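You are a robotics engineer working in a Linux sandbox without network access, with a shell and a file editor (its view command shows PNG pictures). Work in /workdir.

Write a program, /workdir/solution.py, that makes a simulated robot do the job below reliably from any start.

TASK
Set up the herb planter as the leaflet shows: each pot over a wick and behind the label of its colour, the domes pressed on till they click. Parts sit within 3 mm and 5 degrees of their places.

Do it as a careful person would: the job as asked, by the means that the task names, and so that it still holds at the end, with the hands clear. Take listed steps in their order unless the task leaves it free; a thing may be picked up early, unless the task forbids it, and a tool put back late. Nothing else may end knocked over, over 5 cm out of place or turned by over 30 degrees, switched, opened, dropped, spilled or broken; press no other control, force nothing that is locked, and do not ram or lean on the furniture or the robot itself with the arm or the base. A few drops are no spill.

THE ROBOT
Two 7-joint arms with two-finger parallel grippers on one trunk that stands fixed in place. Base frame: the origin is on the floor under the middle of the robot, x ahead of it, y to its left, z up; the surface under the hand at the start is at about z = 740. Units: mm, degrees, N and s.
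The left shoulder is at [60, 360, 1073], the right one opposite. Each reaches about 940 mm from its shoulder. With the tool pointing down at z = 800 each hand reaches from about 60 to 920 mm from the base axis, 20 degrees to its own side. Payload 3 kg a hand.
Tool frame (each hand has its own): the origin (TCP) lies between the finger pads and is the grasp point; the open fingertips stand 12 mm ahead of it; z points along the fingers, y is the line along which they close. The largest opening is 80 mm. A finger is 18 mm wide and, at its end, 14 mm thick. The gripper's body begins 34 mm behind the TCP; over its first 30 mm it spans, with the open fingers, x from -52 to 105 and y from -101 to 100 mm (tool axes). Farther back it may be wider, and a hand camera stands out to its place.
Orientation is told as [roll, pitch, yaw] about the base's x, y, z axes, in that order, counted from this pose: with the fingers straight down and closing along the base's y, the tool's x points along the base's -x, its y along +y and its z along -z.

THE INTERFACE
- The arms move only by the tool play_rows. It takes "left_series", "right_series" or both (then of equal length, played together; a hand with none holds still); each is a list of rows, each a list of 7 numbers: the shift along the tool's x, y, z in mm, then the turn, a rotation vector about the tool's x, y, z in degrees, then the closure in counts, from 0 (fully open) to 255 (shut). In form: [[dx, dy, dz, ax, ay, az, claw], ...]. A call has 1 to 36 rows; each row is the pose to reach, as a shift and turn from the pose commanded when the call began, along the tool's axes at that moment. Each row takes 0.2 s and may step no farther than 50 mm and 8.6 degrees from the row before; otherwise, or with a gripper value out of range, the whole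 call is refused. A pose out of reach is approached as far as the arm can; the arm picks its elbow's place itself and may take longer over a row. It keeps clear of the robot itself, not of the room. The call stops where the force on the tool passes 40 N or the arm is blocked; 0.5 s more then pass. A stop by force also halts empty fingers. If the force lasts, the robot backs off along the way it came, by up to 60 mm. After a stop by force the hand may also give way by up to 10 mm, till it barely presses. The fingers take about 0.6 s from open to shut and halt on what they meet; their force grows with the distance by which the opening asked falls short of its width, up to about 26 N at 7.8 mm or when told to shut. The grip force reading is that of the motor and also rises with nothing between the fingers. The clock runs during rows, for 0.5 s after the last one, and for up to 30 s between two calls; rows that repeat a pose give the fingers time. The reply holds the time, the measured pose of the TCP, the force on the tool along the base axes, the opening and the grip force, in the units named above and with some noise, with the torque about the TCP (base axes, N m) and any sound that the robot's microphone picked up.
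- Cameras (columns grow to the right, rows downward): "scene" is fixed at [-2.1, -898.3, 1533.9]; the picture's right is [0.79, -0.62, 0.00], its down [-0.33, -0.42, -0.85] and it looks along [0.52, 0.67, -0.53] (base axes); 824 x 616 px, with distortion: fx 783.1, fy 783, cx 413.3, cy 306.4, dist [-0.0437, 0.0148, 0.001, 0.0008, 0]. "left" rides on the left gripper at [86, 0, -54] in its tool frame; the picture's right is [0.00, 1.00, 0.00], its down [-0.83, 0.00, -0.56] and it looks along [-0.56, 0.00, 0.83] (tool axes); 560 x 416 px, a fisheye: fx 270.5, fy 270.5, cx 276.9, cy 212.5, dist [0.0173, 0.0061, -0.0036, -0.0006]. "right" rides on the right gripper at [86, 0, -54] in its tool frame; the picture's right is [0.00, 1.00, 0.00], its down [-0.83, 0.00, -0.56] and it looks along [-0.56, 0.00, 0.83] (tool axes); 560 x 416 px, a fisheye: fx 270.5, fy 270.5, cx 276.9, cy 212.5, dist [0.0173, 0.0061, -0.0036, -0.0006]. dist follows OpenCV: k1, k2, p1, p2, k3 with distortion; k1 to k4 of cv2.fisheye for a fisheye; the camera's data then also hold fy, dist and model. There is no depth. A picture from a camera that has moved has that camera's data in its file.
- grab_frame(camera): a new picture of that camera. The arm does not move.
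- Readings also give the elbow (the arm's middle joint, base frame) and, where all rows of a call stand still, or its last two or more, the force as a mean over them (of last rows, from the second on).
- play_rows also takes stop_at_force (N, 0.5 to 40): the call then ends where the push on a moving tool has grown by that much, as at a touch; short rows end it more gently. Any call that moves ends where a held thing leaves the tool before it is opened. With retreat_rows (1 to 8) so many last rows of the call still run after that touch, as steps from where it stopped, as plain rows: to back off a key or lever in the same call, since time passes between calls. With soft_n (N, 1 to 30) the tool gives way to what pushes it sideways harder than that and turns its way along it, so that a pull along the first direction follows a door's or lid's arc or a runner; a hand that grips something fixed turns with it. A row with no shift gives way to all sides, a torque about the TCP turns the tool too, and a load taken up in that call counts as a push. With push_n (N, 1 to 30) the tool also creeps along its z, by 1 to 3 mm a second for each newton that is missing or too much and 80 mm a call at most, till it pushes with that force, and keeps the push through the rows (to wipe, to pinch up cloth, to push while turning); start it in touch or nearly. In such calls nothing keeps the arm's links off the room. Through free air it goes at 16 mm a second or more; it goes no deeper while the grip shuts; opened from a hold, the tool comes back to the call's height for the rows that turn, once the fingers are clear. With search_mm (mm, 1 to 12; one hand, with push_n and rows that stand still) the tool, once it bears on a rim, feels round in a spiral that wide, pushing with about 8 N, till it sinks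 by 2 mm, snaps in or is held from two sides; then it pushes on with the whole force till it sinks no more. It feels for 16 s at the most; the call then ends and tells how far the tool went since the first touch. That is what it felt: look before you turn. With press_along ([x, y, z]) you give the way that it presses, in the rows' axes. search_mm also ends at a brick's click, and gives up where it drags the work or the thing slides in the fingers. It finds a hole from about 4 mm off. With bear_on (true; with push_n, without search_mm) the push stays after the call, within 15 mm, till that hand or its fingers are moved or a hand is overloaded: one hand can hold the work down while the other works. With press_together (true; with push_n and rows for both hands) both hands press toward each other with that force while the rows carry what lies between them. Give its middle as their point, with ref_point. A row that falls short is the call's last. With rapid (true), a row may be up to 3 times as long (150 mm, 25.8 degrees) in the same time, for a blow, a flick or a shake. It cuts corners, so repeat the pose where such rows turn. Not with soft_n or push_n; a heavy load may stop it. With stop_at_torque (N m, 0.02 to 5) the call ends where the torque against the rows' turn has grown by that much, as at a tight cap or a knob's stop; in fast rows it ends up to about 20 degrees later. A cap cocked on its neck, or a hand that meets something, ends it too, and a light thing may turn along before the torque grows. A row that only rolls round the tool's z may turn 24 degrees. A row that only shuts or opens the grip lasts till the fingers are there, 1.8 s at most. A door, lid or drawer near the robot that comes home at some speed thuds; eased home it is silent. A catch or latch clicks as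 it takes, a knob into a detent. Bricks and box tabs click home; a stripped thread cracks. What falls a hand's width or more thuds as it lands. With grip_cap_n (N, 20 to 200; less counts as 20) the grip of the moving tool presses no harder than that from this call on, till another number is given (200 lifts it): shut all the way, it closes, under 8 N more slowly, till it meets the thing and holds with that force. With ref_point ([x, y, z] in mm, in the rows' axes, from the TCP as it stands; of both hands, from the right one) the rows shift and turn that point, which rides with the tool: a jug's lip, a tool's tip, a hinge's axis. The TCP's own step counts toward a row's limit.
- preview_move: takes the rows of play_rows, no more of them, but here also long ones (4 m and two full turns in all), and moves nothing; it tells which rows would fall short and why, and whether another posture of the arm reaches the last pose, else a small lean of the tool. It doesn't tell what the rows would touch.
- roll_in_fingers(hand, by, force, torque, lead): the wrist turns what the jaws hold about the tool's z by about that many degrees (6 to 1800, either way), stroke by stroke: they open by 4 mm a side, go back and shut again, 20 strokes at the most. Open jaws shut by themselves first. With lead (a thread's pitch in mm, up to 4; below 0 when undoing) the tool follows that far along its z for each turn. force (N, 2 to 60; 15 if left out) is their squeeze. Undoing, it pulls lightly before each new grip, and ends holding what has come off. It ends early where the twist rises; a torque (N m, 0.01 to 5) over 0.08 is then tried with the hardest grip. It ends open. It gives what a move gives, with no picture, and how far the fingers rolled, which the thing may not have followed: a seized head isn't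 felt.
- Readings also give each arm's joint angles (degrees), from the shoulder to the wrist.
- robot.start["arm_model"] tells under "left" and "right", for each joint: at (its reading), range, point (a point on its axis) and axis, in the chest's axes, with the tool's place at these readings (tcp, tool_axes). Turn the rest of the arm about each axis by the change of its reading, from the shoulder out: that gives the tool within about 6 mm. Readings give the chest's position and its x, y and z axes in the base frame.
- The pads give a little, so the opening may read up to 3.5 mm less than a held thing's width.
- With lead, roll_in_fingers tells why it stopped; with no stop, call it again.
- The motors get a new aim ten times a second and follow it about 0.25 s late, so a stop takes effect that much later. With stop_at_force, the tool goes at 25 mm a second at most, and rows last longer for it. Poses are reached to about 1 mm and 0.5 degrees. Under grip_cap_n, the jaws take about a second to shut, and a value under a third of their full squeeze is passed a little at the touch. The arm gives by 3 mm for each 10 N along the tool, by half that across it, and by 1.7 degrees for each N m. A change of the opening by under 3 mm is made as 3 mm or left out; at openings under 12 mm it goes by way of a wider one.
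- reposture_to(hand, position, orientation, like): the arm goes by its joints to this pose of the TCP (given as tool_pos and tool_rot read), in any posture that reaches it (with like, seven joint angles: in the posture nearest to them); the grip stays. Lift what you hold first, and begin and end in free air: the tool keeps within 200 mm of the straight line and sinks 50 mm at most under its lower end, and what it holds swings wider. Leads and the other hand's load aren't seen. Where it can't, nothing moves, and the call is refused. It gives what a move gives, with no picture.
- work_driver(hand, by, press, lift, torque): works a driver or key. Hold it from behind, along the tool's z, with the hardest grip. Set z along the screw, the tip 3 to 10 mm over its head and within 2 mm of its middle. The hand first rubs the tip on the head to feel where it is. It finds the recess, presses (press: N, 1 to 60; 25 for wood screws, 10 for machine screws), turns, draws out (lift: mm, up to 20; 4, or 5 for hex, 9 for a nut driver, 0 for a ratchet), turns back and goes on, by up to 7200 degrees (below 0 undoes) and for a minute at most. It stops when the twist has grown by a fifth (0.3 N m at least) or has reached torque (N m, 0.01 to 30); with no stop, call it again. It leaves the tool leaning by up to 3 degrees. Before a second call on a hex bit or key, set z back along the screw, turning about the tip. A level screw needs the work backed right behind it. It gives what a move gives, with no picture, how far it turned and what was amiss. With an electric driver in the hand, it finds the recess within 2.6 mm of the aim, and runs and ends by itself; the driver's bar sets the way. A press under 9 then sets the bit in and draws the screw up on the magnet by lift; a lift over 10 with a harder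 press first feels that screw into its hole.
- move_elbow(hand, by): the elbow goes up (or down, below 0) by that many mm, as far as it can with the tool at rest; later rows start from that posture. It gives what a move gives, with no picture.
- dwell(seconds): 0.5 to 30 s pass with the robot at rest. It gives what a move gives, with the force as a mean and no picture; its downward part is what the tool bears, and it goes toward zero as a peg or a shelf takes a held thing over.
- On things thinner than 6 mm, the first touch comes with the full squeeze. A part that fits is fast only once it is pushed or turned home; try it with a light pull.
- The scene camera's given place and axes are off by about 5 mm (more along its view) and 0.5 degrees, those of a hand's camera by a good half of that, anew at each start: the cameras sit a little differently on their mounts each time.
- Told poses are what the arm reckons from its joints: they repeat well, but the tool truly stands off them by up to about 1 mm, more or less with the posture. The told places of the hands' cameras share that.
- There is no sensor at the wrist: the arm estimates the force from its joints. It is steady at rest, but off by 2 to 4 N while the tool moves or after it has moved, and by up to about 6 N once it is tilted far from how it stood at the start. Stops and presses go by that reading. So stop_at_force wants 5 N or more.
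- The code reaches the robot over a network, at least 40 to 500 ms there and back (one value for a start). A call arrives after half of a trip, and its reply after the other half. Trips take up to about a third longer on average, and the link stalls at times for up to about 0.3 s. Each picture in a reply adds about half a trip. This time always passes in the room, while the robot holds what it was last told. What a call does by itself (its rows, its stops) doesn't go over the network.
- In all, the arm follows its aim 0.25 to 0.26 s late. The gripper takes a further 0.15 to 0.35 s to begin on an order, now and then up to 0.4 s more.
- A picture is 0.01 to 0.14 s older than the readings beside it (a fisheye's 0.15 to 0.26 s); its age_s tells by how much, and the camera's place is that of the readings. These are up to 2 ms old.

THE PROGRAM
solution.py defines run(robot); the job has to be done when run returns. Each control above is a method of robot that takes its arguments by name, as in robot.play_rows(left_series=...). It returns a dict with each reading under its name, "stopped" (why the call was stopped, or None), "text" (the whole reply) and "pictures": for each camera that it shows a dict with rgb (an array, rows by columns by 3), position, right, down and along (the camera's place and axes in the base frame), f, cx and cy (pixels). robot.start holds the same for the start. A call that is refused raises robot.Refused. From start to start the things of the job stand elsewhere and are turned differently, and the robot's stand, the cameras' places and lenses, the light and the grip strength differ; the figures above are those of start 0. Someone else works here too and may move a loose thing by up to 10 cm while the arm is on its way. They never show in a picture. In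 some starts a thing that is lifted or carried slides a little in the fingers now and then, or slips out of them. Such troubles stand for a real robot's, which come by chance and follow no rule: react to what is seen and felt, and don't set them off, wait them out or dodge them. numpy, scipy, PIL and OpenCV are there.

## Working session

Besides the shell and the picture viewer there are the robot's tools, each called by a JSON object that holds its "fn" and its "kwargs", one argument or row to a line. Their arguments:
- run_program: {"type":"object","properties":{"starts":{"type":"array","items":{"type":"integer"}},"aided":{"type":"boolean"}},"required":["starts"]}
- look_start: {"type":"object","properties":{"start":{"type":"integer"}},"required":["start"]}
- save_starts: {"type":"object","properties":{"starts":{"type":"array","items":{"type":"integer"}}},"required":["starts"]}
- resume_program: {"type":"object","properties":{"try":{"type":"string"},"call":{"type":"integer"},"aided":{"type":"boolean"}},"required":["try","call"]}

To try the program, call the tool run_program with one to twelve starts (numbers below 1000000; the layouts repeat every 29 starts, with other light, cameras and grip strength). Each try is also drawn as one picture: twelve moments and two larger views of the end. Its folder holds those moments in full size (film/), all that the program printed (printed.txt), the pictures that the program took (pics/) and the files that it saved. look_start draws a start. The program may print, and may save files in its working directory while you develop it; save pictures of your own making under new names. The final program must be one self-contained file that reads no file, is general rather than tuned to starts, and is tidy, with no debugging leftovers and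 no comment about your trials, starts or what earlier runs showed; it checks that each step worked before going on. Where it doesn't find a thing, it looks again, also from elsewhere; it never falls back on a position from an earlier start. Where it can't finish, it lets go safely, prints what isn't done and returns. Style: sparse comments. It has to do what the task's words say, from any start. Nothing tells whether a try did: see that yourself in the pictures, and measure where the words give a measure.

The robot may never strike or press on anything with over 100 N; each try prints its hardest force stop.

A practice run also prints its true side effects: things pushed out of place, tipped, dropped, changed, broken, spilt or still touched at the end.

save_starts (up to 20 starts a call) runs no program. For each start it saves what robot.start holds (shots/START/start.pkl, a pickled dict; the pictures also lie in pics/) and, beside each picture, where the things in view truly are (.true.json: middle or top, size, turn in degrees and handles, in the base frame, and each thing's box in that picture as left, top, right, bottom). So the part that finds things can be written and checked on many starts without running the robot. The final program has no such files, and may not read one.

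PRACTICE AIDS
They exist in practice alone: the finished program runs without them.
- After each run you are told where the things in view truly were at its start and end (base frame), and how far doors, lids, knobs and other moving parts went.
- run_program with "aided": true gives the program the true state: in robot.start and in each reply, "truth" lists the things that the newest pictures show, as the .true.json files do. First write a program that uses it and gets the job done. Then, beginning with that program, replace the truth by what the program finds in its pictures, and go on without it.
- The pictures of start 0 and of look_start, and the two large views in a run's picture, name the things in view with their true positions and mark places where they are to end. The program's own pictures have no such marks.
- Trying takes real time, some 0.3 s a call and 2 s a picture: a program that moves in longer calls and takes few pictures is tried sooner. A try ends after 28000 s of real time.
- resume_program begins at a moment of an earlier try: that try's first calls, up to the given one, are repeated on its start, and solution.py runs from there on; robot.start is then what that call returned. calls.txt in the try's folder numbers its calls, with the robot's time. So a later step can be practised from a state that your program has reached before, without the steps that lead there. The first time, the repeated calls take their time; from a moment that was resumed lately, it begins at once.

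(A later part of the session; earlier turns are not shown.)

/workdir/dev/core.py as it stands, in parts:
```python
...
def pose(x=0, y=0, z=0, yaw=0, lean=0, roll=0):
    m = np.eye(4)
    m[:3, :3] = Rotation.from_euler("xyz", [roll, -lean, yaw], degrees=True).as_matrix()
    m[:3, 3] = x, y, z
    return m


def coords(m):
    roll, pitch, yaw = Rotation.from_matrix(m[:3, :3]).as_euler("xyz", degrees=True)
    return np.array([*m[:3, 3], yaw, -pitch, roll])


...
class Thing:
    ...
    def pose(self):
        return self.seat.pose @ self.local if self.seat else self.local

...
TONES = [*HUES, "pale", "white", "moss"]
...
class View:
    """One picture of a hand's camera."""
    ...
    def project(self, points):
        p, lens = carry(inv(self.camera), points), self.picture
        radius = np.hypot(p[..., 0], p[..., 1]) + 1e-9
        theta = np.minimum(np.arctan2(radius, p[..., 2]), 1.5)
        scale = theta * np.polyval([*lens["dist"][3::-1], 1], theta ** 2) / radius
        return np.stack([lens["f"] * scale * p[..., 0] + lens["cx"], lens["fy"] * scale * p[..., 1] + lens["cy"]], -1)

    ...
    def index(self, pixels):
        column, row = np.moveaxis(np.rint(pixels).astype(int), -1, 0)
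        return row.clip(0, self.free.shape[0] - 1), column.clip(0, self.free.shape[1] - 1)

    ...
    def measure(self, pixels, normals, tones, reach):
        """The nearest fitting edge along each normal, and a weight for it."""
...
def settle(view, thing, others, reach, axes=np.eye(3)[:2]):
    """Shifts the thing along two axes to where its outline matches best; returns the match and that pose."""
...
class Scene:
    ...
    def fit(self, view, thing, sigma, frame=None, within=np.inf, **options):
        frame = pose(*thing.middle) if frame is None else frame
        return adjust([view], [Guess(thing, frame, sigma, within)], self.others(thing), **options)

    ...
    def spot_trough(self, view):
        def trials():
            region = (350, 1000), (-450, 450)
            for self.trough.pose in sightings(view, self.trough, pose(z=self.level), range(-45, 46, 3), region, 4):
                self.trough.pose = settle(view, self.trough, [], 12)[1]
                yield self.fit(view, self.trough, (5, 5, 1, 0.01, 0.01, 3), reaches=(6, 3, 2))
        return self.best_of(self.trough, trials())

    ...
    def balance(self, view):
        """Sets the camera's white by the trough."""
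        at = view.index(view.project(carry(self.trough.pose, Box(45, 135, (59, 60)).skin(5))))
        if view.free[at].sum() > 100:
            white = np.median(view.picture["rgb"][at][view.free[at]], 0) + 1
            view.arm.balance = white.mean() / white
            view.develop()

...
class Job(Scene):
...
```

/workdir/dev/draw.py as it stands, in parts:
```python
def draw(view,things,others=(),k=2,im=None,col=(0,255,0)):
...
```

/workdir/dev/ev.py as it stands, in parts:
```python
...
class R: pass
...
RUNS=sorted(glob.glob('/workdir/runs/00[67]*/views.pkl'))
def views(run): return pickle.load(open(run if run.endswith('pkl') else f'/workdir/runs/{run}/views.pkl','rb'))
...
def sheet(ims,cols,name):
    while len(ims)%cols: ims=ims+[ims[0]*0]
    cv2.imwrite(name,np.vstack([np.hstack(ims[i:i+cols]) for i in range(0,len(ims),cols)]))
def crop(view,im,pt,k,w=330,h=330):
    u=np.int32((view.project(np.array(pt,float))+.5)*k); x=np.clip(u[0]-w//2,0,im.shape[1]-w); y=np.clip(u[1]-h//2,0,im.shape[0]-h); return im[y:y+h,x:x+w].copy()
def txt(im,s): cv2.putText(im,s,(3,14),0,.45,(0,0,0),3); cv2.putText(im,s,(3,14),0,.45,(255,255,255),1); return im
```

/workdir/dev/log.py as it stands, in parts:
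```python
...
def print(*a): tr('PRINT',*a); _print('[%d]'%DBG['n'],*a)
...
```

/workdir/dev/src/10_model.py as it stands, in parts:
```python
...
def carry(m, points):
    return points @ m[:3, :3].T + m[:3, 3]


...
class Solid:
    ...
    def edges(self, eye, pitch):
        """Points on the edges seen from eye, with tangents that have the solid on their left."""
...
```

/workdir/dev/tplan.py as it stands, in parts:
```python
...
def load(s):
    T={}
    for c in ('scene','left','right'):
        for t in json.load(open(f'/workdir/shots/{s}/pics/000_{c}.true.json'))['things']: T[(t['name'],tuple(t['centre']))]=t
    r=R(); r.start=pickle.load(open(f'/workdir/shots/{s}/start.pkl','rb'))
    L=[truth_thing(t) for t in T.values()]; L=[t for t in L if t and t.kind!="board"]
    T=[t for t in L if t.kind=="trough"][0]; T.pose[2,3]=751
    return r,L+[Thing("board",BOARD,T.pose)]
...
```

```bash
cd /workdir/dev; cat build.py log.py truth.py ev.py e7.py e1.py; ls ../runs/008_start0
```

```text
import glob,sys
src=''.join(open(f).read() for f in sorted(glob.glob('/workdir/dev/src/*.py')))
open('/workdir/dev/core.py','w').write(src)
for h in sys.argv[1:]: src+='\n\n'+open('/workdir/dev/'+h+'.py').read()
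open('/workdir/solution.py','w').write(src)
import pickle,time,sys,traceback
np.set_printoptions(precision=1,suppress=True,linewidth=220)
DBG={'views':[],'n':0,'t':0,'truth':None,'trace':[]}
def tr(*a): DBG['trace'].append('%3d %5.0f '%(DBG['n'],DBG['t'])+' '.join(str(x) for x in a))
class Spy:
    def __init__(s,r): s.r=r; s.start=r.start; s.Refused=r.Refused; DBG['truth']=r.start.get('truth')
    def __getattr__(s,n):
        def f(**k):
            x=getattr(s.r,n)(**k); DBG['n']+=1; DBG['t']=x.get('t',DBG['t']); DBG['last']=x
            if n=='grab_frame': DBG['truth']=x.get('truth')
            return x
        return f
_play=Arm.play
def play(self,path,**o):
    ok=_play(self,path,**o); c=sys._getframe(1); c=c.f_back if c.f_code.co_name in('go','set_opening') else c
    tr('   ',self.name[0],c.f_code.co_name,len(path),coords(path[-1]),'miss',(self.pose-path[-1])[:3,3],'gap',self.gap,'F',np.array(DBG['last'][self.name+'_ft_force']),'q',np.int32(self.joints),'OK' if ok else 'STOP '+self.stopped[:60],self.heard)
    return ok
Arm.play=play
_look=Scene.look
def look(self,arm):
    v=_look(self,arm); f=sys._getframe(1); tag=f.f_code.co_name+'<'+f.f_back.f_code.co_name
    st=[(t.kind,t.colour,None if t.pose is None else t.pose.copy(),None if t.seat is None else (self.holders+self.seats).index(t.seat) if t.seat in self.holders+self.seats else -1) for t in [self.board,self.trough,self.leaflet]+self.parts]
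    p=dict(v.picture); p['rgb']=cv2.imencode('.png',p['rgb'])[1]
    part=f.f_locals.get('part')
    DBG['views'].append(dict(tag=tag,n=DBG['n'],arm=arm.name,pic=p,pose=arm.pose,gap=arm.gap,truth=DBG['truth'],state=st,lens=arm.lens,balance=arm.balance,load=self.parts.index(arm.load) if arm.load else None,hold=arm.hold,part=self.parts.index(part) if part in self.parts else None))
    tr('LOOK',len(DBG['views'])-1,tag,arm.name)
    return v
Scene.look=look
_pick=Job.pick
def pick(self,part,plan):
    tr('PICK',part,plan.arm.name,'cost %.1f'%plan.cost,coords(part.pose),'grip',coords(plan.hand)); return _pick(self,part,plan)
Job.pick=pick
_print=print
def print(*a): tr('PRINT',*a); _print('[%d]'%DBG['n'],*a)
def run(robot):
    t0=time.process_time()
    try: Job(Spy(robot)).run()
    except Exception: _print(traceback.format_exc()[-900:])
    finally:
        _print('calls',DBG['n'],'views',len(DBG['views']),'t',DBG['t'],'cpu %.0f'%(time.process_time()-t0))
        pickle.dump(DBG['views'],open('views.pkl','wb')); open('trace.txt','w').write('\n'.join(DBG['trace']))
KEYS={'wick':'wick','deck':'deck','pot':'pot','dome':'dome','label':'label','float':'float','trough':'trough','board':'board'}
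LCOL={'basil':'orange','thyme':'blue','parsley':'yellow'}
def truth_thing(t):
    n=t['name']; kind=[k for k in KEYS if k in n]
    if not kind: return None
    kind=kind[0]; col=''
    if kind=='pot': col=n.split()[0]
    if kind=='label': col=LCOL[n.split()[0]]
    shape={'wick':WICK,'deck':DECK,'dome':DOME,'float':FLOAT,'trough':TROUGH,'board':BOARD}.get(kind) or (POTS if kind=='pot' else LABELS)[col]
    h=t['size'][2] if kind!='deck' else 14.5
    c=np.array(t['centre'],float)
    if t['tilt']<25:
        if kind not in('board',): c[2]=(c[2]+sum(t['foot_top_z']))/3
        m=pose(*c,t['yaw']+90)@pose(z=-h/2)
    else:
        m=pose(*c,t['yaw']+90,-t['tilt'])@pose(z=-h/2)
    return Thing(kind,shape,col,local=m)
import sys,json,pickle,time,glob; sys.path.insert(0,'/workdir/dev')
from core import *
exec(open('/workdir/dev/truth.py').read()); exec(open('/workdir/dev/draw.py').read())
np.set_printoptions(precision=1,suppress=True,linewidth=220)
class R: pass
_r=R(); _r.start=pickle.load(open('/workdir/shots/0/start.pkl','rb'))
RUNS=sorted(glob.glob('/workdir/runs/00[67]*/views.pkl'))
def views(run): return pickle.load(open(run if run.endswith('pkl') else f'/workdir/runs/{run}/views.pkl','rb'))
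def mk(v,S=None,state=True):
    S=S or Job(_r); arm=S.arms[v['arm']=='right']
    arm.pose,arm.gap=v['pose'],v['gap']; arm.aim=arm.pose
    if state:
        arm.lens,arm.balance=v['lens'],v['balance']; arm.hold=v['hold']; arm.load=None if v['load'] is None else S.parts[v['load']]
        for t,(k,c,p,s) in zip([S.board,S.trough,S.leaflet]+S.parts,v['state']):
            t.place(p)
        for t,(k,c,p,s) in zip([S.board,S.trough,S.leaflet]+S.parts,v['state']):
            if s not in(None,-1) and p is not None: t.place(p,(S.holders+S.seats)[s])
    p=dict(v['pic']); p['rgb']=cv2.imdecode(p['rgb'],1)
    return S,View(p,arm)
def TT(v,kind,colour=None): return [t for t in map(truth_thing,v['truth']) if t and t.kind==kind and colour in(None,t.colour)]
def near(v,p):
    c=TT(v,p.kind,p.colour); return min(c,key=lambda t:norm(t.middle-p.middle)) if c else None
def sheet(ims,cols,name):
    while len(ims)%cols: ims=ims+[ims[0]*0]
    cv2.imwrite(name,np.vstack([np.hstack(ims[i:i+cols]) for i in range(0,len(ims),cols)]))
def crop(view,im,pt,k,w=330,h=330):
    u=np.int32((view.project(np.array(pt,float))+.5)*k); x=np.clip(u[0]-w//2,0,im.shape[1]-w); y=np.clip(u[1]-h//2,0,im.shape[0]-h); return im[y:y+h,x:x+w].copy()
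def txt(im,s): cv2.putText(im,s,(3,14),0,.45,(0,0,0),3); cv2.putText(im,s,(3,14),0,.45,(255,255,255),1); return im
from ev import *
np.set_printoptions(precision=2)
NAMES,x,L0=pickle.load(open('/tmp/ba.pkl','rb')); OUT={}
import core
_adj=core.adjust
def adj(*a,**k):
    global last; last=_adj(*a,**k); return last
core.adjust=adj
for run in RUNS:
    V=views(run); rn=run[14:-10]; S=Job(_r); T=TT(V[0],'trough')[0].pose; T[2,3]=751
    S.board.pose=T; S.trough.pose=T@pose(3,-2); S.leaflet.pose=T@pose(105,0,-11,lean=-27)
    for a,i0 in ((0,0),(1,5)):
        arm=S.arms[a]; vs=[mk(V[i0],S,False)[1]]; ok=S.spot_trough(vs[0]); s1=last; S.balance(vs[0]); ok2=S.spot(vs[0],S.deck); s2=last
        vs+=[mk(V[i],S,False)[1] for i in range(i0+1,i0+4)]
        S.calibrate(arm,vs); s3=last; S.board.pose=S.trough.pose; ok3=S.spot_leaflet(vs[0]); s4=last
        k=NAMES[f'lens {rn} {arm.name}']; ref=L0[rn,arm.name]@nudge(x[k:k+6])
        print(rn[4:],arm.name[0],int(ok),int(ok2),int(ok3),'%.2f %.2f %.2f %.2f'%(s1,s2,s3,s4),'lens',step_of(inv(ref)@arm.lens),'T',coords(inv(T)@S.trough.pose)[:4],'leaf',coords(inv(T)@S.leaflet.pose)[[0,1,3,4]].round())
        OUT[rn,arm.name]=arm.lens,arm.balance
    OUT[rn]=S.board.pose,S.leaflet.pose
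pickle.dump(OUT,open('/tmp/cal.pkl','wb'))
from ev import *
import collections
res=collections.defaultdict(list)
rng=np.random.default_rng(0)
for run in RUNS:
    V=views(run); prev=None
    for i,v in enumerate(V):
        if v['tag'] in('pick<pick','fill<run'):
            S,view=mk(v); p=S.parts[v['part']]; t=near(v,p)
            if t is None or norm(t.middle-p.middle)>15: continue
            tag='placed' if v['tag']=='fill<run' else 'close' if prev=='pick<pick' else 'hover'
            m=p.pose; p.pose=pose(*rng.normal(0,1,2))@m
            n=len(view.edges(p,S.others(p))[0])
            f=lambda: S.match_seated(view,p) if p.seat else S.match_loose(view,p,16)
            sc=f(); d=p.middle-t.middle; tl=angle(p.pose[:3,2],UP)
            a=rng.uniform(0,6.3); r=rng.uniform(12,20) if p.seat else rng.uniform(35,70); p.pose=pose(r*np.cos(a),r*np.sin(a))@m; neg=f()
            if norm(p.middle-t.middle)<4: neg=0
            res[p.kind,tag,bool(p.seat)].append((sc,*d,n,neg))
            if sc<.5 or norm(d)>2.5: print(run[14:-10],i,tag,p,'%.2f'%sc,d,n,'tilt %.0f'%tl)
        prev=v['tag']
for k,a in sorted(res.items()):
    a=np.array(a); print(k,len(a),'score med %.2f min %.2f'%(np.median(a[:,0]),a[:,0].min()),'mean',a[:,1:4].mean(0),'sd',a[:,1:4].std(0),'n',np.median(a[:,4]),'neg',np.sort(a[:,5])[::-1][:4].round(2).tolist())
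calls.txt
film
film.png
printed.txt
solution.py
```

View /workdir/start0/pics/000_scene.png

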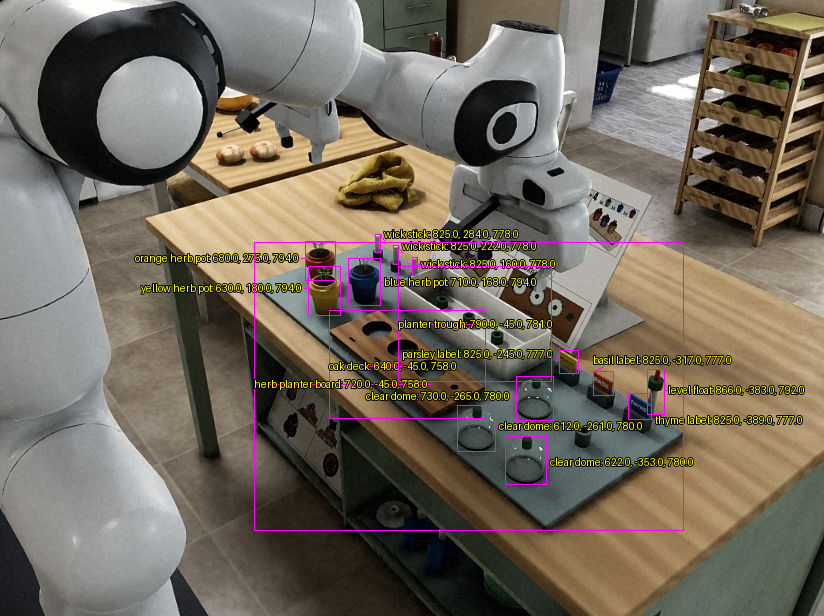

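```bash
cd /workdir/dev; sed -i 's/^from ev import \*/from ev import *\nfrom ev import _r/' e7.py; python3 build.py; time python3 e7.py; cat draw.py; cat ../runs/008_start0/printed.txt | head -30; cat ../runs/008_start0/solution.py | head -40
```

```text
start5 l 1 1 1 0.20 0.92 0.71 0.66 lens [ 1.33 -0.09  0.68  0.05 -0.32  0.18] T [ 0.17 -0.74  0.05 -0.32] leaf [113.  18.   0. -26.]
start5 r 1 1 1 0.15 0.32 0.65 0.68 lens [-0.72 -0.95  0.29 -0.05  0.2  -0.16] T [-0.44 -0.18 -0.31  0.07] leaf [110.  18.   1. -28.]
start0 l 1 1 1 0.78 0.97 0.66 0.55 lens [ 0.08 -0.43 -0.74 -0.14 -0.06  0.05] T [-0.87 -0.13  1.11 -0.08] leaf [115.  58.  -3. -27.]
start0 r 1 1 1 0.09 0.77 0.71 0.69 lens [ 0.56 -0.36  0.    0.05 -0.06  0.17] T [-0.8  -0.19  0.15 -0.25] leaf [115.  57.  -3. -27.]
start10 l 1 1 1 0.16 0.83 0.66 0.71 lens [ 0.94  0.51  0.07  0.2  -0.08 -0.01] T [-0.23  0.29  0.37 -0.05] leaf [ 140. -120.    9.  -27.]
start10 r 1 1 1 0.23 0.16 0.59 0.62 lens [ 1.56  0.77 -0.08 -0.17 -0.09  0.13] T [ 0.74  0.88  1.44 -0.27] leaf [ 140. -116.    9.  -30.]
start11 l 1 1 1 0.20 0.82 0.63 0.52 lens [ 0.75  1.01 -0.89  0.22 -0.08 -0.12] T [-0.48  0.95  1.84  0.09] leaf [137. -39.  -1. -28.]
start11 r 0 1 1 0.11 0.79 0.60 0.64 lens [-1.05 -0.79  1.67 -0.06  0.36 -0.37] T [ 0.12  1.   -0.98  0.35] leaf [138. -34.  -1. -29.]
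start2 l 0 1 1 0.21 0.28 0.59 0.63 lens [ 0.4   0.86  1.74  0.22 -0.21  0.3 ] T [ 0.16 -1.94 -0.61 -0.37] leaf [171. -71.  15. -28.]
start2 r 1 1 1 0.11 0.82 0.60 0.42 lens [-1.62 -1.06  1.16 -0.11  0.23 -0.1 ] T [ 0.24 -0.61 -0.34  0.1 ] leaf [173. -68.  16. -29.]
start21 l 1 1 1 0.75 0.85 0.74 0.71 lens [-0.02  0.38  1.33  0.06 -0.07 -0.  ] T [ 0.57 -1.06 -0.33 -0.02] leaf [134.  -6.   5. -26.]
start21 r 1 1 1 0.76 0.19 0.74 0.64 lens [-0.43 -0.28  1.22  0.06  0.2  -0.32] T [ 0.25  0.47 -0.87  0.28] leaf [133.  -6.   6. -27.]
start25 l 1 1 1 0.21 0.86 0.70 0.42 lens [ 0.49 -0.15  0.17  0.18 -0.07  0.16] T [-0.73 -0.09  0.19 -0.2 ] leaf [135.  77.  -1. -29.]
start25 r 1 1 1 0.33 0.91 0.70 0.64 lens [-0.25 -0.49  0.49 -0.04  0.2  -0.03] T [-0.4   0.71 -0.12  0.05] leaf [135.  81.  -1. -26.]
start6 l 1 1 1 0.18 0.86 0.71 0.65 lens [-0.42  0.35 -0.08  0.08  0.01 -0.09] T [-0.08 -0.56  1.01  0.16] leaf [163.  21.  -9. -25.]
start6 r 1 1 1 0.79 0.79 0.63 0.68 lens [-0.98 -1.31  0.95  0.04  0.39 -0.39] T [-0.84  1.16 -1.11  0.37] leaf [161.  24. -10. -27.]
start9 l 1 1 1 0.81 0.41 0.67 0.53 lens [-0.67 -0.81  0.65 -0.01 -0.15 -0.08] T [-0.56 -1.26  0.28  0.  ] leaf [168.  23.  -0. -28.]
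start9 r 1 1 1 0.20 0.22 0.68 0.56 lens [-0.05  1.71 -0.66  0.27 -0.11  0.33] T [ 0.81 -0.98  1.16 -0.46] leaf [168.  26.  -1. -28.]
def draw(view,things,others=(),k=2,im=None,col=(0,255,0)):
    if im is None: im=cv2.resize(view.picture['rgb'][...,::-1],None,fx=k,fy=k,interpolation=cv2.INTER_CUBIC); im[cv2.resize(np.uint8(~view.free),None,fx=k,fy=k,interpolation=0)>0]//=2
    for t in things:
        P,N,*_=view.edges(t,[o for o in list(things)+list(others) if o is not t])
        for p,n in zip(view.project(carry(t.pose,P)),N):
            q=(p+.5)*k-.5
            cv2.line(im,tuple(np.int32(q*16)),tuple(np.int32((q+3*n)*16)),(255,0,255),1,16,4); im[int(round(q[1]))%im.shape[0],int(round(q[0]))%im.shape[1]]=col
    return im
down [  0.3  -0.2 -10.4   0.    0.    0. ] F [-1.3, -1.5, 5.5] T [0.45, 0.07, 0.19]   []
push30 [  0.6  -0.3 -11.7  -0.1   1.2  -0.7] F [-4.2, 0.3, 30.1] T [0.23, 0.17, 0.17]  snap [('left_mean force', [-4.39, 0.4, 24.83]), ('right_mean force', [-0.18, -0.38, 0.21])]
 back [  0.7  -0.4 -11.8   0.1   0.3  -0.1] F [-0.5, -2.1, 27.4] T [0.22, -0.11, 0.27]   [('left_mean force', [-0.56, -1.89, 27.3]), ('right_mean force', [-0.14, -0.49, 0.21])]
push30 nosoft [  0.6  -0.4 -11.9   0.1   0.2  -0.1] F [-1.2, -1.9, 28.9] T [0.23, -0.05, 0.26]   [('left_mean force', [-1.35, -1.8, 29.53]), ('right_mean force', [-0.15, -0.52, 0.21])]
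 back [  0.5  -0.4 -11.8   0.1   0.2  -0.1] F [2.6, -3.9, 25.7] T [0.17, -0.16, 0.26]   [('left_mean force', [2.6, -3.9, 25.64]), ('right_mean force', [-0.28, -0.37, 0.18])]
tilt 0 [  1.6  -0.2 -11.6   0.1   0.2  -0.1] F [-2.5, -1.1, 4.4] T [0.16, 0.34, 0.03] stopped in row 5 (left hand): the force on the tool passed its limit at 44 N (the readings are from after the stop); the commanded pose is now the mea  [('stops so far', '1, the hardest at 44 N'), ('stopped in row 5 (left hand)', 'the force on the tool passed its limit at 44 N (the readings are from after the stop); the commanded pose is now the measured one')]
 back [ -0.1  -0.3 -11.2   0.1   0.2  -0.1] F [0.7, -1.2, 1.1] T [0.26, 0.09, 0.0]   [('left_mean force', [0.67, -1.11, 1.52]), ('right_mean force', [-0.53, 1.15, 0.22]), ('stops so far', '1, the hardest at 44 N')]
tilt -0.15 [ -0.5  -0.4 -11.6   0.1   0.7   0.1] F [-1.4, -1.5, 4.3] T [0.19, -0.02, 0.24] stopped in row 9 (left hand): the force on the tool changed by as much as was asked; the commanded pose now lies on the row's line, as far along as th  [('stops so far', '1, the hardest at 44 N'), ('stopped in row 9 (left hand)', "the force on the tool changed by as much as was asked; the commanded pose now lies on the row's line, as far along as the tool got")]
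 back [ -0.1   0.6 -10.6  -0.3  -0.6  -0.3] F [-0.5, -2.4, -0.4] T [0.33, 0.15, 0.21]   [('left_mean force', [-0.5, -2.85, -0.12]), ('right_mean force', [0.05, 0.96, 0.26]), ('stops so far', '1, the hardest at 44 N')]
tilt -0.3 [ -1.   -0.1 -11.9  -0.2   0.2  -0.3] F [0.0, -1.8, 2.0] T [0.08, 0.24, -0.05] stopped in row 10 (left hand): the force on the tool changed by as much as was asked; the commanded pose now lies on the row's line, as far along as t  [('stops so far', '1, the hardest at 44 N'), ('stopped in row 10 (left hand)', "the force on the tool changed by as much as was asked; the commanded pose now lies on the row's line, as far along as the tool got")]
 back [ 0.6  0.2 -9.9  0.2 -1.   0.1] F [-0.2, -2.0, -0.4] T [0.35, 0.2, -0.05]   [('left_mean force', [-0.14, -1.81, -0.4]), ('right_mean force', [-0.03, 0.87, 0.55]), ('stops so far', '1, the hardest at 44 N')]
soft [  1.3  -0.6 -11.7   0.2   0.1   0. ] F [-4.2, -0.7, 4.5] T [0.26, -0.08, 0.1] stopped in row 9 (left hand): the force on the tool changed by as much as was asked; the commanded pose now lies on the row's line, as far along as th  [('stops so far', '1, the hardest at 44 N'), ('stopped in row 9 (left hand)', "the force on the tool changed by as much as was asked; the commanded pose now lies on the row's line, as far along as the tool got")]
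 back [-0.3  0.7 -9.8  0.2  0.1  0. ] F [-2.8, 0.2, 0.3] T [0.02, -0.17, -0.1]   [('left_mean force', [-2.58, -0.06, 0.41]), ('right_mean force', [0.41, 0.81, 0.18]), ('stops so far', '1, the hardest at 44 N')]
"""Sets up the herb planter in the leaflet's order: wicks, deck, pots, domes, labels, float.

Lengths are in mm, angles in degrees. Poses are 4 x 4 matrices. A hand's frame lies along
the base's axes when its fingers point down; a thing's frame has its origin at its foot.
"""
from dataclasses import dataclass, replace
from itertools import chain, product

import cv2
import numpy as np
from numpy.linalg import inv, norm
from scipy.ndimage import gaussian_filter1d
from scipy.optimize import least_squares
from scipy.spatial.transform import Rotation

UP = np.array([0.0, 0.0, 1.0])


# ---------------------------------------------------------------- poses and solids

def pose(x=0, y=0, z=0, yaw=0, lean=0, roll=0):
    m = np.eye(4)
    m[:3, :3] = Rotation.from_euler("xyz", [roll, -lean, yaw], degrees=True).as_matrix()
    m[:3, 3] = x, y, z
    return m


def coords(m):
    roll, pitch, yaw = Rotation.from_matrix(m[:3, :3]).as_euler("xyz", degrees=True)
    return np.array([*m[:3, 3], yaw, -pitch, roll])


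def nudge(step):
    """The pose made of a shift and a rotation vector."""
    m = pose(*step[:3])
    m[:3, :3] = Rotation.from_rotvec(step[3:], degrees=True).as_matrix()
    return m


def step_of(m):
real	0m51.198s
user	0m58.205s
sys	0m0.720s
```

```bash
cd /workdir/dev; cat > e8.py <<'EOF'
from ev import *
from ev import _r
import core
_adj=core.adjust; L=[]
def adj(*a,**k):
    s=_adj(*a,**k); L.append((s,coords(a[1][0].thing.pose)[:4])); return s
core.adjust=adj
for n in range(29):
    r=R(); r.start=pickle.load(open(f'/workdir/shots/{n}/start.pkl','rb'))
    out=[]
    for a in (1,0):
        S=Job(r); S.board.pose=pose(650,0,751); arm=S.arms[a]; L.clear()
        tr=json.load(open(glob.glob(f'/workdir/shots/{n}/pics/*scene*.true.json')[0])); tr=tr if isinstance(tr,list) else tr[[k for k in tr if isinstance(tr[k],list)][0]]
        T=[t for t in map(truth_thing,tr) if t and t.kind=='trough'][0]
        ok=S.spot_trough(View(r.start['pictures'][arm.name],arm))
        good=[s for s,c in L if norm(c[:2]-T.pose[:2,3])<12]; bad=[s for s,c in L if norm(c[:2]-T.pose[:2,3])>=12]
        out.append('%s %d good %.2f bad %.2f %s'%(arm.name[0],ok,max(good,default=0),max(bad,default=0),coords(inv(T.pose)@S.trough.pose)[:4] if ok else ''))
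    print(n,' | '.join(out))
EOF
time python3 e8.py
```

```text
0 r 1 good 0.70 bad 0.43 [-2.1  1.4 -3.2 -0.3] | l 1 good 0.76 bad 0.00 [ 0.5 -0.4 -1.4  0. ]
1 r 1 good 0.68 bad 0.46 [-0.1 -0.4 -6.1  0.4] | l 1 good 0.75 bad 0.00 [ 0.   0.8  2.7 -0.1]
2 r 1 good 0.58 bad 0.26 [ 2.1 -1.5 -5.2  0.4] | l 1 good 0.56 bad 0.32 [-0.5 -3.6 -6.5  0.1]
3 r 1 good 0.72 bad 0.45 [-1.9 -7.7 -6.9 -0.1] | l 1 good 0.76 bad 0.00 [-1.6 -0.9 -2.   0.1]
4 r 1 good 0.67 bad 0.39 [-2.5  2.2 -2.4 -0.1] | l 1 good 0.79 bad 0.00 [-2.1 -2.6 -1.9  0.2]
5 r 1 good 0.75 bad 0.49 [-5.  -0.7 -4.8  0.4] | l 1 good 0.72 bad 0.45 [ 1.  -3.6  1.7  0.2]
6 r 1 good 0.75 bad 0.00 [ 1.9  1.1 -2.2 -0. ] | l 1 good 0.77 bad 0.00 [-2.5  0.5  1.6 -0.1]
7 r 1 good 0.72 bad 0.49 [-1.  -2.2  0.4 -0.2] | l 1 good 0.70 bad 0.44 [-0.4 -0.9  0.9 -0.1]
8 r 1 good 0.66 bad 0.41 [-1.3  0.1 -5.2  0.4] | l 1 good 0.67 bad 0.47 [ 2.3  2.8  2.6 -0.1]
9 r 1 good 0.63 bad 0.37 [ 4.2 -3.5 -5.6 -0.5] | l 0 good 0.00 bad 0.37 
10 r 0 good 0.49 bad 0.29  | l 0 good 0.00 bad 0.17 
11 r 0 good 0.49 bad 0.23  | l 1 good 0.62 bad 0.37 [-3.7 -1.3  1.3  0. ]
12 r 1 good 0.81 bad 0.00 [4.3 2.2 4.  0.1] | l 1 good 0.82 bad 0.00 [-1.9 -2.9 -0.9 -0. ]
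13 r 1 good 0.73 bad 0.45 [ 2.3 -3.  -2.8 -0.1] | l 1 good 0.75 bad 0.00 [-1.6 -1.1  0.2  0.4]
14 r 1 good 0.73 bad 0.47 [ 2.9  4.   0.4 -0.2] | l 1 good 0.80 bad 0.00 [-1.3 -2.9 -3.  -0.1]
15 r 1 good 0.68 bad 0.45 [-2.1 -6.2 -2.5  0.3] | l 1 good 0.75 bad 0.50 [ 3.1 -3.1 -3.9 -0.1]
16 r 0 good 0.45 bad 0.34  | l 1 good 0.56 bad 0.43 [-7.8 -1.9 -0.8 -0.4]
17 r 1 good 0.73 bad 0.47 [-2.8  0.9  1.7 -0.2] | l 1 good 0.71 bad 0.47 [-0.6 -0.6 -3.5  0.2]
18 r 1 good 0.76 bad 0.00 [-3.2 -1.2 -0.   0.2] | l 1 good 0.64 bad 0.42 [-6.3 -5.1 -3.  -0.1]
19 r 1 good 0.70 bad 0.46 [-0.7  2.7  2.4 -0.6] | l 1 good 0.74 bad 0.48 [ 0.2 -0.5  2.9  0.1]
20 r 1 good 0.62 bad 0.39 [-2.6  6.1  0.6  0.2] | l 1 good 0.65 bad 0.43 [ 0.6 -1.9 -1.   0.3]
21 r 1 good 0.78 bad 0.00 [6.2 0.8 1.2 0.4] | l 1 good 0.77 bad 0.00 [ 3.1 -2.1 -1.2 -0.2]
22 r 1 good 0.72 bad 0.45 [ 1.4 -1.   1.6 -0.4] | l 1 good 0.75 bad 0.00 [ 0.4 -0.7 -6.2  0. ]
23 r 1 good 0.72 bad 0.45 [ 2.3  1.3 -4.8 -0.1] | l 1 good 0.71 bad 0.50 [-1.4  0.7  1.5 -0.2]
24 r 1 good 0.75 bad 0.00 [-3.2 -0.9  1.2  0. ] | l 1 good 0.75 bad 0.50 [-3.4 -2.2 -1.5  0.2]
25 r 1 good 0.72 bad 0.52 [-1.  -0.6  1.6 -0.1] | l 1 good 0.74 bad 0.47 [ 0.2 -1.5  1.6 -0.3]
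26 r 1 good 0.72 bad 0.46 [-3.4 -2.3 -2.2 -0.1] | l 1 good 0.80 bad 0.00 [-0.6  0.8 -6.1 -0. ]
27 r 1 good 0.86 bad 0.00 [-0.1  0.5  5.4 -0.5] | l 1 good 0.77 bad 0.00 [ 1.  -5.8  3.2  0. ]
28 r 1 good 0.64 bad 0.44 [ 3.5 -3.7 -2.4 -0.2] | l 1 good 0.71 bad 0.44 [ 4.5 -4.9 -3.8 -0. ]
real	0m55.181s
user	0m54.738s
sys	0m0.632s
```

```bash
cd /workdir/dev; cat > x.py <<'EOF'
from ev import *
ims=[]
for n,a in ((9,0),(10,0),(10,1),(11,1),(16,1),(2,0)):
    r=R(); r.start=pickle.load(open(f'/workdir/shots/{n}/start.pkl','rb'))
    S=Job(r); arm=S.arms[a]; v=View(r.start['pictures'][arm.name],arm)
    im=v.picture['rgb'][...,::-1].copy(); im[~v.free]=im[~v.free]*0.7
    ims.append(txt(im,f'{n} {arm.name}'))
sheet(ims,3,'/tmp/a.png')
EOF
python3 x.py
```

```text
(no output)
```

View /tmp/a.png

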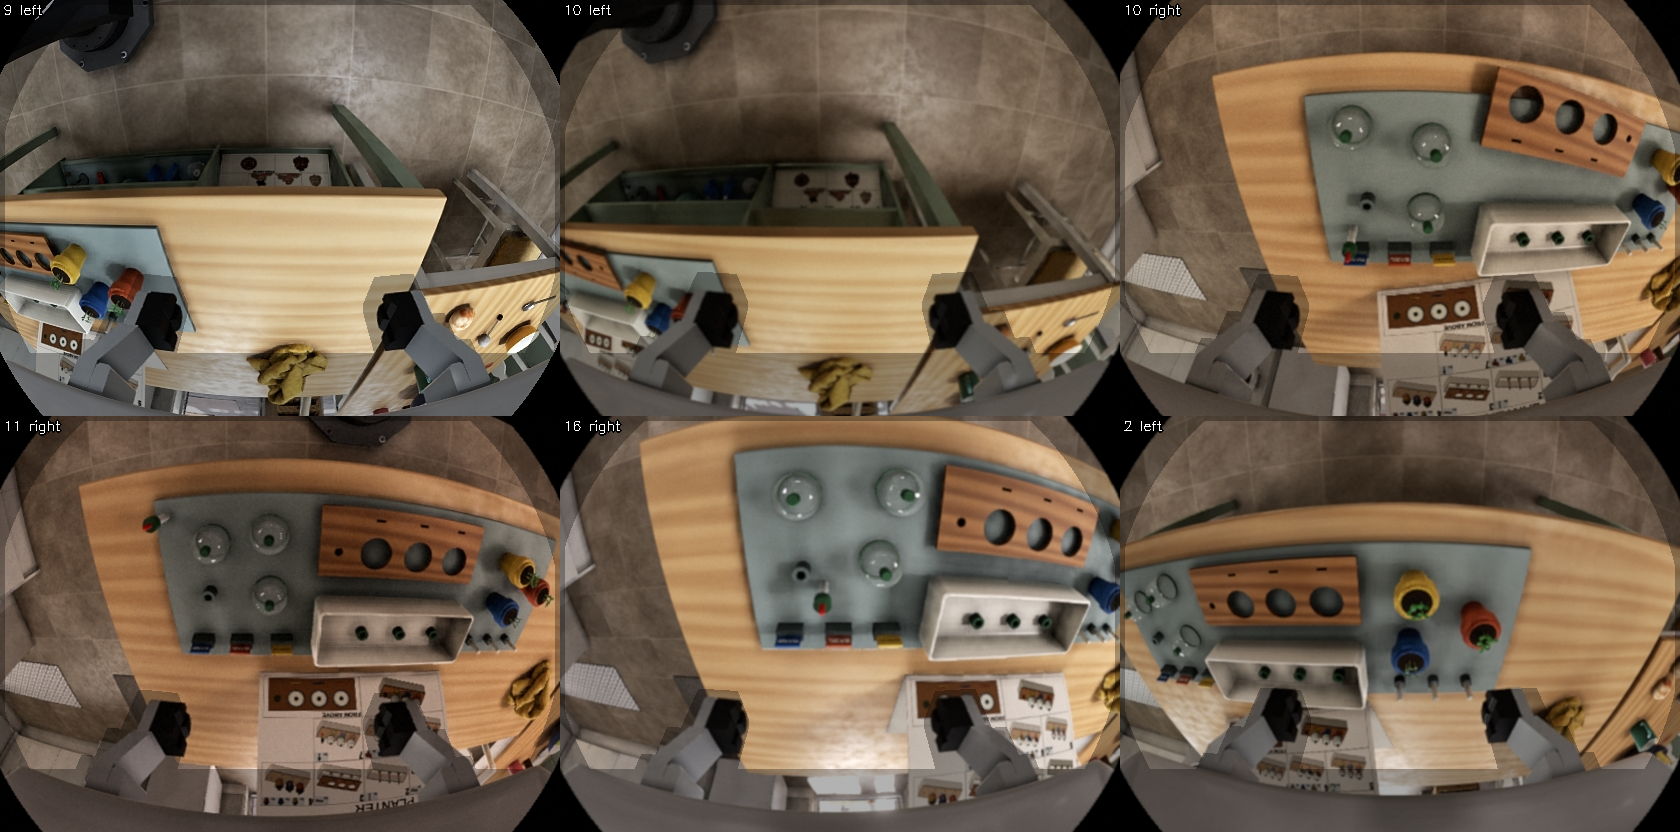

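```bash
cd /workdir/dev; cat > x.py <<'EOF'
from ev import *
for n,a in ((10,1),(11,1),(16,1),(2,0),(2,1),(16,0),(9,1),(20,1),(0,0)):
    r=R(); r.start=pickle.load(open(f'/workdir/shots/{n}/start.pkl','rb'))
    tr=json.load(open(glob.glob(f'/workdir/shots/{n}/pics/*scene*.true.json')[0])); tr=tr if isinstance(tr,list) else tr[[k for k in tr if isinstance(tr[k],list)][0]]
    T=[t for t in map(truth_thing,tr) if t and t.kind=='trough'][0]
    out=[]
    for bal in (0,1):
      for sig in ((5,5,1,.01,.01,3),(5,5,4,.5,.5,3),(5,5,10,2,2,3)):
        S=Job(r); arm=S.arms[a]; v=View(r.start['pictures'][arm.name],arm); S.trough.pose=T.pose
        if bal: S.balance(v)
        S.trough.pose=settle(v,S.trough,[],12)[1]
        out.append('%.2f'%S.fit(v,S.trough,sig,reaches=(6,3,2)))
    body=np.median(v.picture['rgb'][395:412,200:360].reshape(-1,3),0)
    print(n,a,out,'bal',(arm.balance*100).round(),'body',(body.mean()/body*100).round(),coords(inv(T.pose)@S.trough.pose))
EOF
python3 x.py
```

```text
10 1 ['0.49', '0.48', '0.48', '0.45', '0.50', '0.52'] bal [ 88.  99. 118.] body [ 90. 100. 113.] [0.5 2.7 1.  1.  1.3 0.7]
11 1 ['0.49', '0.50', '0.50', '0.66', '0.67', '0.67'] bal [ 86. 101. 118.] body [ 85. 103. 117.] [ 4.9  3.7 -2.9 -0.1  0.3  0.5]
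16 1 ['0.39', '0.51', '0.48', '0.65', '0.64', '0.63'] bal [ 93.  99. 109.] body [ 93. 101. 107.] [ 4.2  0.6 -8.3  0.   0.6 -0.5]
2 0 ['0.57', '0.60', '0.58', '0.55', '0.55', '0.54'] bal [ 90.  99. 113.] body [ 93. 101. 107.] [-7.5 -0.6 -0.1  1.4 -1.4  1.5]
2 1 ['0.58', '0.59', '0.59', '0.67', '0.68', '0.68'] bal [ 88. 100. 115.] body [ 89. 102. 110.] [ 3.2 -0.7 -6.8  0.5  0.1  0.2]
16 0 ['0.68', '0.72', '0.72', '0.74', '0.76', '0.76'] bal [ 92. 100. 110.] body [ 93. 101. 107.] [ 2.  -4.3 -8.  -0.9  0.1 -0.7]
9 1 ['0.63', '0.64', '0.64', '0.62', '0.63', '0.62'] bal [ 97.  99. 104.] body [ 97. 101. 102.] [ 7.6 -0.9 -9.8 -0.1  1.2  0.5]
20 1 ['0.62', '0.65', '0.65', '0.61', '0.62', '0.62'] bal [ 97.  99. 104.] body [ 97. 102. 102.] [-2.3  6.7  0.   0.3 -0.   0.2]
0 0 ['0.76', '0.77', '0.78', '0.75', '0.76', '0.77'] bal [ 99.  99. 103.] body [ 96. 100. 104.] [ 1.4 -0.8 -1.8  0.   3.2 -0.1]
```

```bash
cd /workdir/dev; cat > x.py <<'EOF'
from ev import *
ims=[]
for n,a in ((10,1),(2,0),(20,1)):
    r=R(); r.start=pickle.load(open(f'/workdir/shots/{n}/start.pkl','rb'))
    tr=json.load(open(glob.glob(f'/workdir/shots/{n}/pics/*scene*.true.json')[0])); tr=tr if isinstance(tr,list) else tr[[k for k in tr if isinstance(tr[k],list)][0]]
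    T=[t for t in map(truth_thing,tr) if t and t.kind=='trough'][0]
    S=Job(r); arm=S.arms[a]; v=View(r.start['pictures'][arm.name],arm); S.trough.pose=T.pose; S.balance(v)
    S.trough.pose=settle(v,S.trough,[],12)[1]; s=S.fit(v,S.trough,(5,5,4,.5,.5,3),reaches=(6,3,2))
    P,N,To,Ax=v.edges(S.trough,[]); px=v.project(carry(S.trough.pose,P)); f,w=v.measure(px,N,To,2); m=((px-f)*N).sum(1); g=3*To+Ax
    print(n,'%.2f'%s,[(TONES[k//3],k%3,int((g==k).sum()),'w%.2f'%w[g==k].mean(),'m%.1f/%.1f'%(m[g==k].mean(),m[g==k].std())) for k in np.unique(g)])
    ims.append(crop(v,draw(v,[S.trough],k=4),S.trough.middle,4,700,330))
    t=cv2.resize(np.uint8(255*np.dstack([v.tones[...,TONES.index(k)] for k in('white','green','oak')])),None,fx=4,fy=4); ims.append(crop(v,t,S.trough.middle,4,700,330))
sheet(ims,2,'/tmp/a.png')
EOF
python3 x.py
```

```text
10 0.50 [('green', np.int64(0), 24, 'w0.40', 'm0.5/1.1'), ('green', np.int64(1), 24, 'w0.44', 'm0.6/1.0'), ('green', np.int64(2), 24, 'w0.50', 'm0.3/0.4'), ('white', np.int64(0), 104, 'w0.58', 'm0.6/0.7'), ('white', np.int64(1), 284, 'w0.45', 'm0.9/0.6'), ('white', np.int64(2), 28, 'w0.55', 'm1.3/0.4')]
2 0.55 [('green', np.int64(0), 24, 'w0.52', 'm0.4/0.5'), ('green', np.int64(1), 24, 'w0.48', 'm0.5/1.0'), ('green', np.int64(2), 24, 'w0.59', 'm0.3/0.4'), ('white', np.int64(0), 104, 'w0.42', 'm0.3/0.7'), ('white', np.int64(1), 229, 'w0.48', 'm0.3/0.6'), ('white', np.int64(2), 28, 'w0.20', 'm0.1/1.3')]
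20 0.62 [('green', np.int64(0), 24, 'w0.54', 'm0.8/0.6'), ('green', np.int64(1), 24, 'w0.43', 'm0.7/0.5'), ('green', np.int64(2), 24, 'w0.57', 'm0.3/0.7'), ('white', np.int64(0), 104, 'w0.51', 'm0.1/0.6'), ('white', np.int64(1), 284, 'w0.53', 'm0.1/0.8'), ('white', np.int64(2), 28, 'w0.62', 'm0.7/0.7')]
```

View /tmp/a.png

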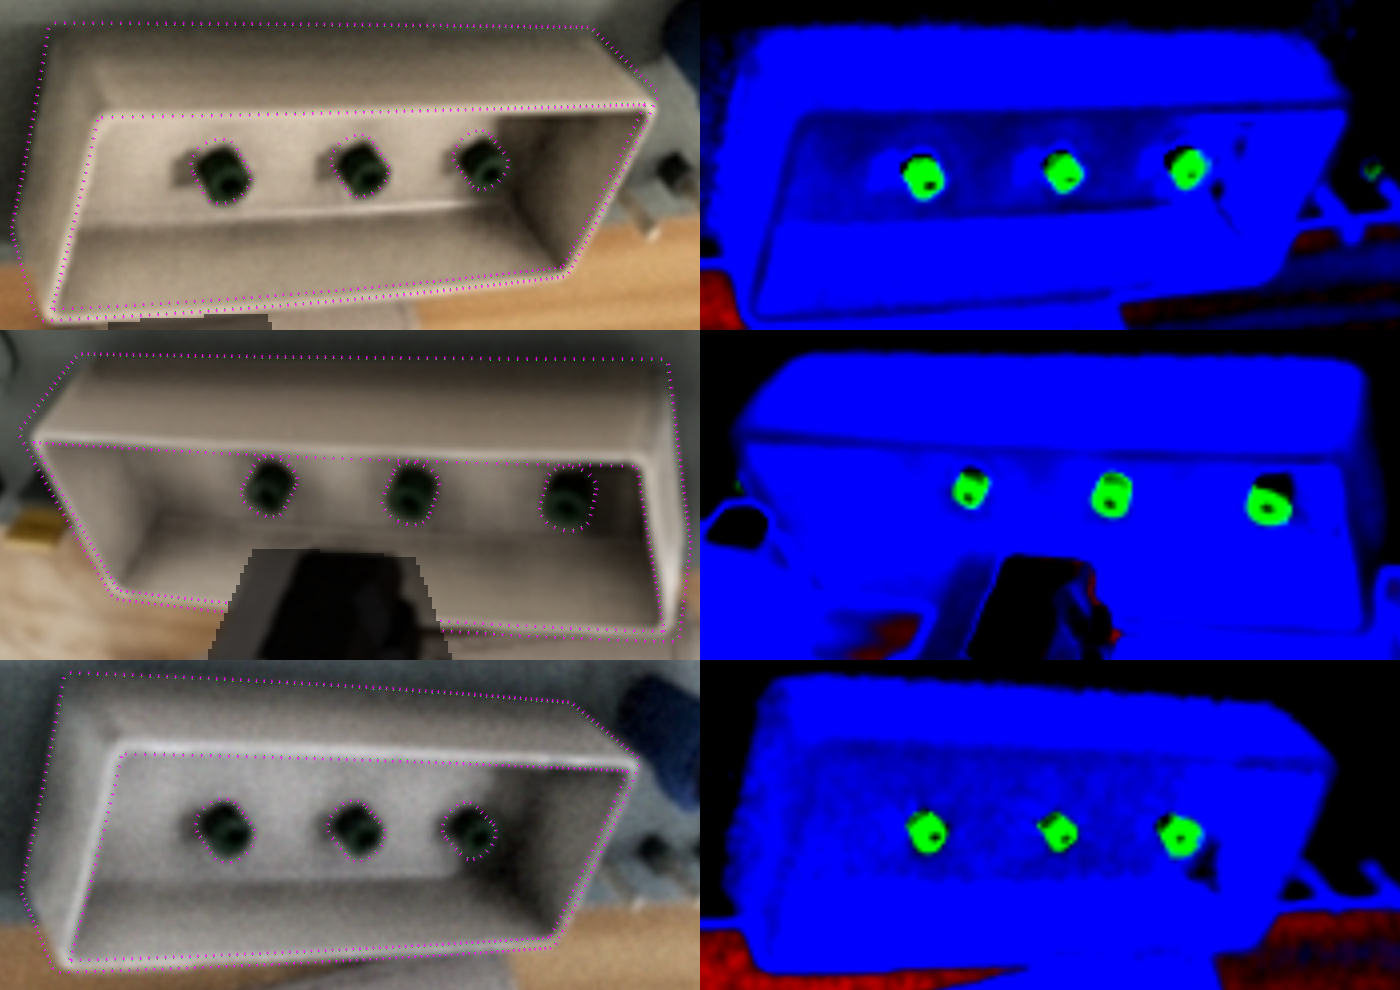

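```bash
cd /workdir/dev; cat > x.py <<'EOF'
from ev import *
V=views(RUNS[1]); print([(i,v['tag'],v['load'],v['part']) for i,v in enumerate(V)][:40]); print(V[12]['truth'][:2])
EOF
python3 x.py; cat e4.py; cat e5.py | head -40
```

```text
[(0, 'look_from<orient', None, None), (1, 'look_from<orient', None, None), (2, 'look_from<orient', None, None), (3, 'look_from<orient', None, None), (4, 'look_from<orient', None, None), (5, 'look_from<orient', None, None), (6, 'look_from<orient', None, None), (7, 'look_from<orient', None, None), (8, 'look_from<orient', None, None), (9, 'look_from<orient', None, None), (10, 'pick<pick', None, 2), (11, 'pick<pick', None, 2), (12, 'inspect_load<pick', 2, 2), (13, 'inspect_load<put', 2, 2), (14, 'inspect_load<put', 2, 2), (15, 'fill<run', None, 2), (16, 'pick<pick', None, 1), (17, 'pick<pick', None, 1), (18, 'inspect_load<pick', 1, 1), (19, 'inspect_load<put', 1, 1), (20, 'inspect_load<put', 1, 1), (21, 'fill<run', None, 1), (22, 'pick<pick', None, 0), (23, 'pick<pick', None, 0), (24, 'look_from<find', None, None), (25, 'pick<pick', None, 0), (26, 'pick<pick', None, 0), (27, 'inspect_load<pick', 0, 0), (28, 'inspect_load<put', 0, 0), (29, 'inspect_load<put', 0, 0), (30, 'inspect_load<put', 0, 0), (31, 'fill<run', None, 0), (32, 'pick<pick', None, 3), (33, 'pick<pick', None, 3), (34, 'inspect_load<pick', 3, 3), (35, 'inspect_load<put', 3, 3), (36, 'inspect_load<put', 3, 3), (37, 'fill<run', None, 3), (38, 'pick<pick', None, 6), (39, 'pick<pick', None, 6)]
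[{'name': 'wick stick', 'centre': [825.0, 160.0, 778.0], 'size': [10.0, 10.0, 55.0], 'yaw': -90.0, 'tilt': 0, 'foot_top_z': [751.0, 806.0]}, {'name': 'wick stick', 'centre': [825.0, 222.0, 778.0], 'size': [10.0, 10.0, 55.0], 'yaw': -90.0, 'tilt': 0, 'foot_top_z': [751.0, 806.0]}]
from ev import *
import collections
res=collections.defaultdict(list)
def best_of(self,thing,trials):
    for sc in trials:
        if not sc or not self.distinct(thing): continue
        t=near(V0,thing); ok=t is not None and norm(t.middle-thing.middle)<6 and t.upright==thing.upright
        res[thing.kind,'seat' if thing.seat else 'up' if thing.upright else 'lying',ok].append((sc,run[14:-10],i,thing.colour,thing.middle))
    thing.pose=thing.seat=None
Scene.best_of=best_of
for run in RUNS[:9]:
    V=views(run)
    for i in (0,4,5,9):
        V0=dict(truth=V[4]['truth']+V[9]['truth']+V[0]['truth']+V[5]['truth'])
        v=dict(V[i]); v['lens']=V[4 if i<5 else 9]['lens']; v['balance']=V[4 if i<5 else 9]['balance']; v['state']=V[10]['state']; S,view=mk(v)
        for p in S.parts: 
            if p is not S.deck: p.pose=p.seat=None
        for k in (0,4,5,6,7,10,11,12,13): S.spot(view,S.parts[k])
pickle.dump(dict(res),open('/tmp/e4.pkl','wb'))
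for k,a in sorted(res.items()):
    s=np.sort([x[0] for x in a]); print(k,len(a),(s[:8] if k[2] else s[::-1][:8]).round(2).tolist(),'med %.2f'%np.median(s))
from ev import *
res=pickle.load(open('/tmp/e4.pkl','rb')); ims=[]; C={}
for k,a in sorted(res.items()):
    if k[2]: a=sorted(a,key=lambda x:x[0])[:2] if k[0] in('dome','wick') else []
    else: a=sorted(a,key=lambda x:-x[0])[:3]; a=[x for x in a if x[0]>.5]
    for sc,run,i,col,m in a:
        V=C.setdefault(run,None) or views(run); C[run]=V
        v=dict(V[i]); v['lens']=V[4 if i<5 else 9]['lens']; S,view=mk(v)
        im=cv2.resize(view.picture['rgb'][...,::-1],None,fx=2,fy=2,interpolation=cv2.INTER_CUBIC)
        cv2.circle(im,tuple(np.int32((view.project(m)+.5)*2)),4,(255,0,255),-1)
        ims.append(txt(crop(view,im,m,2,240,240),f"{col} {k[0]} {k[1]} {int(k[2])} {sc:.2f}"))
sheet(ims,6,'/tmp/a.png')
```

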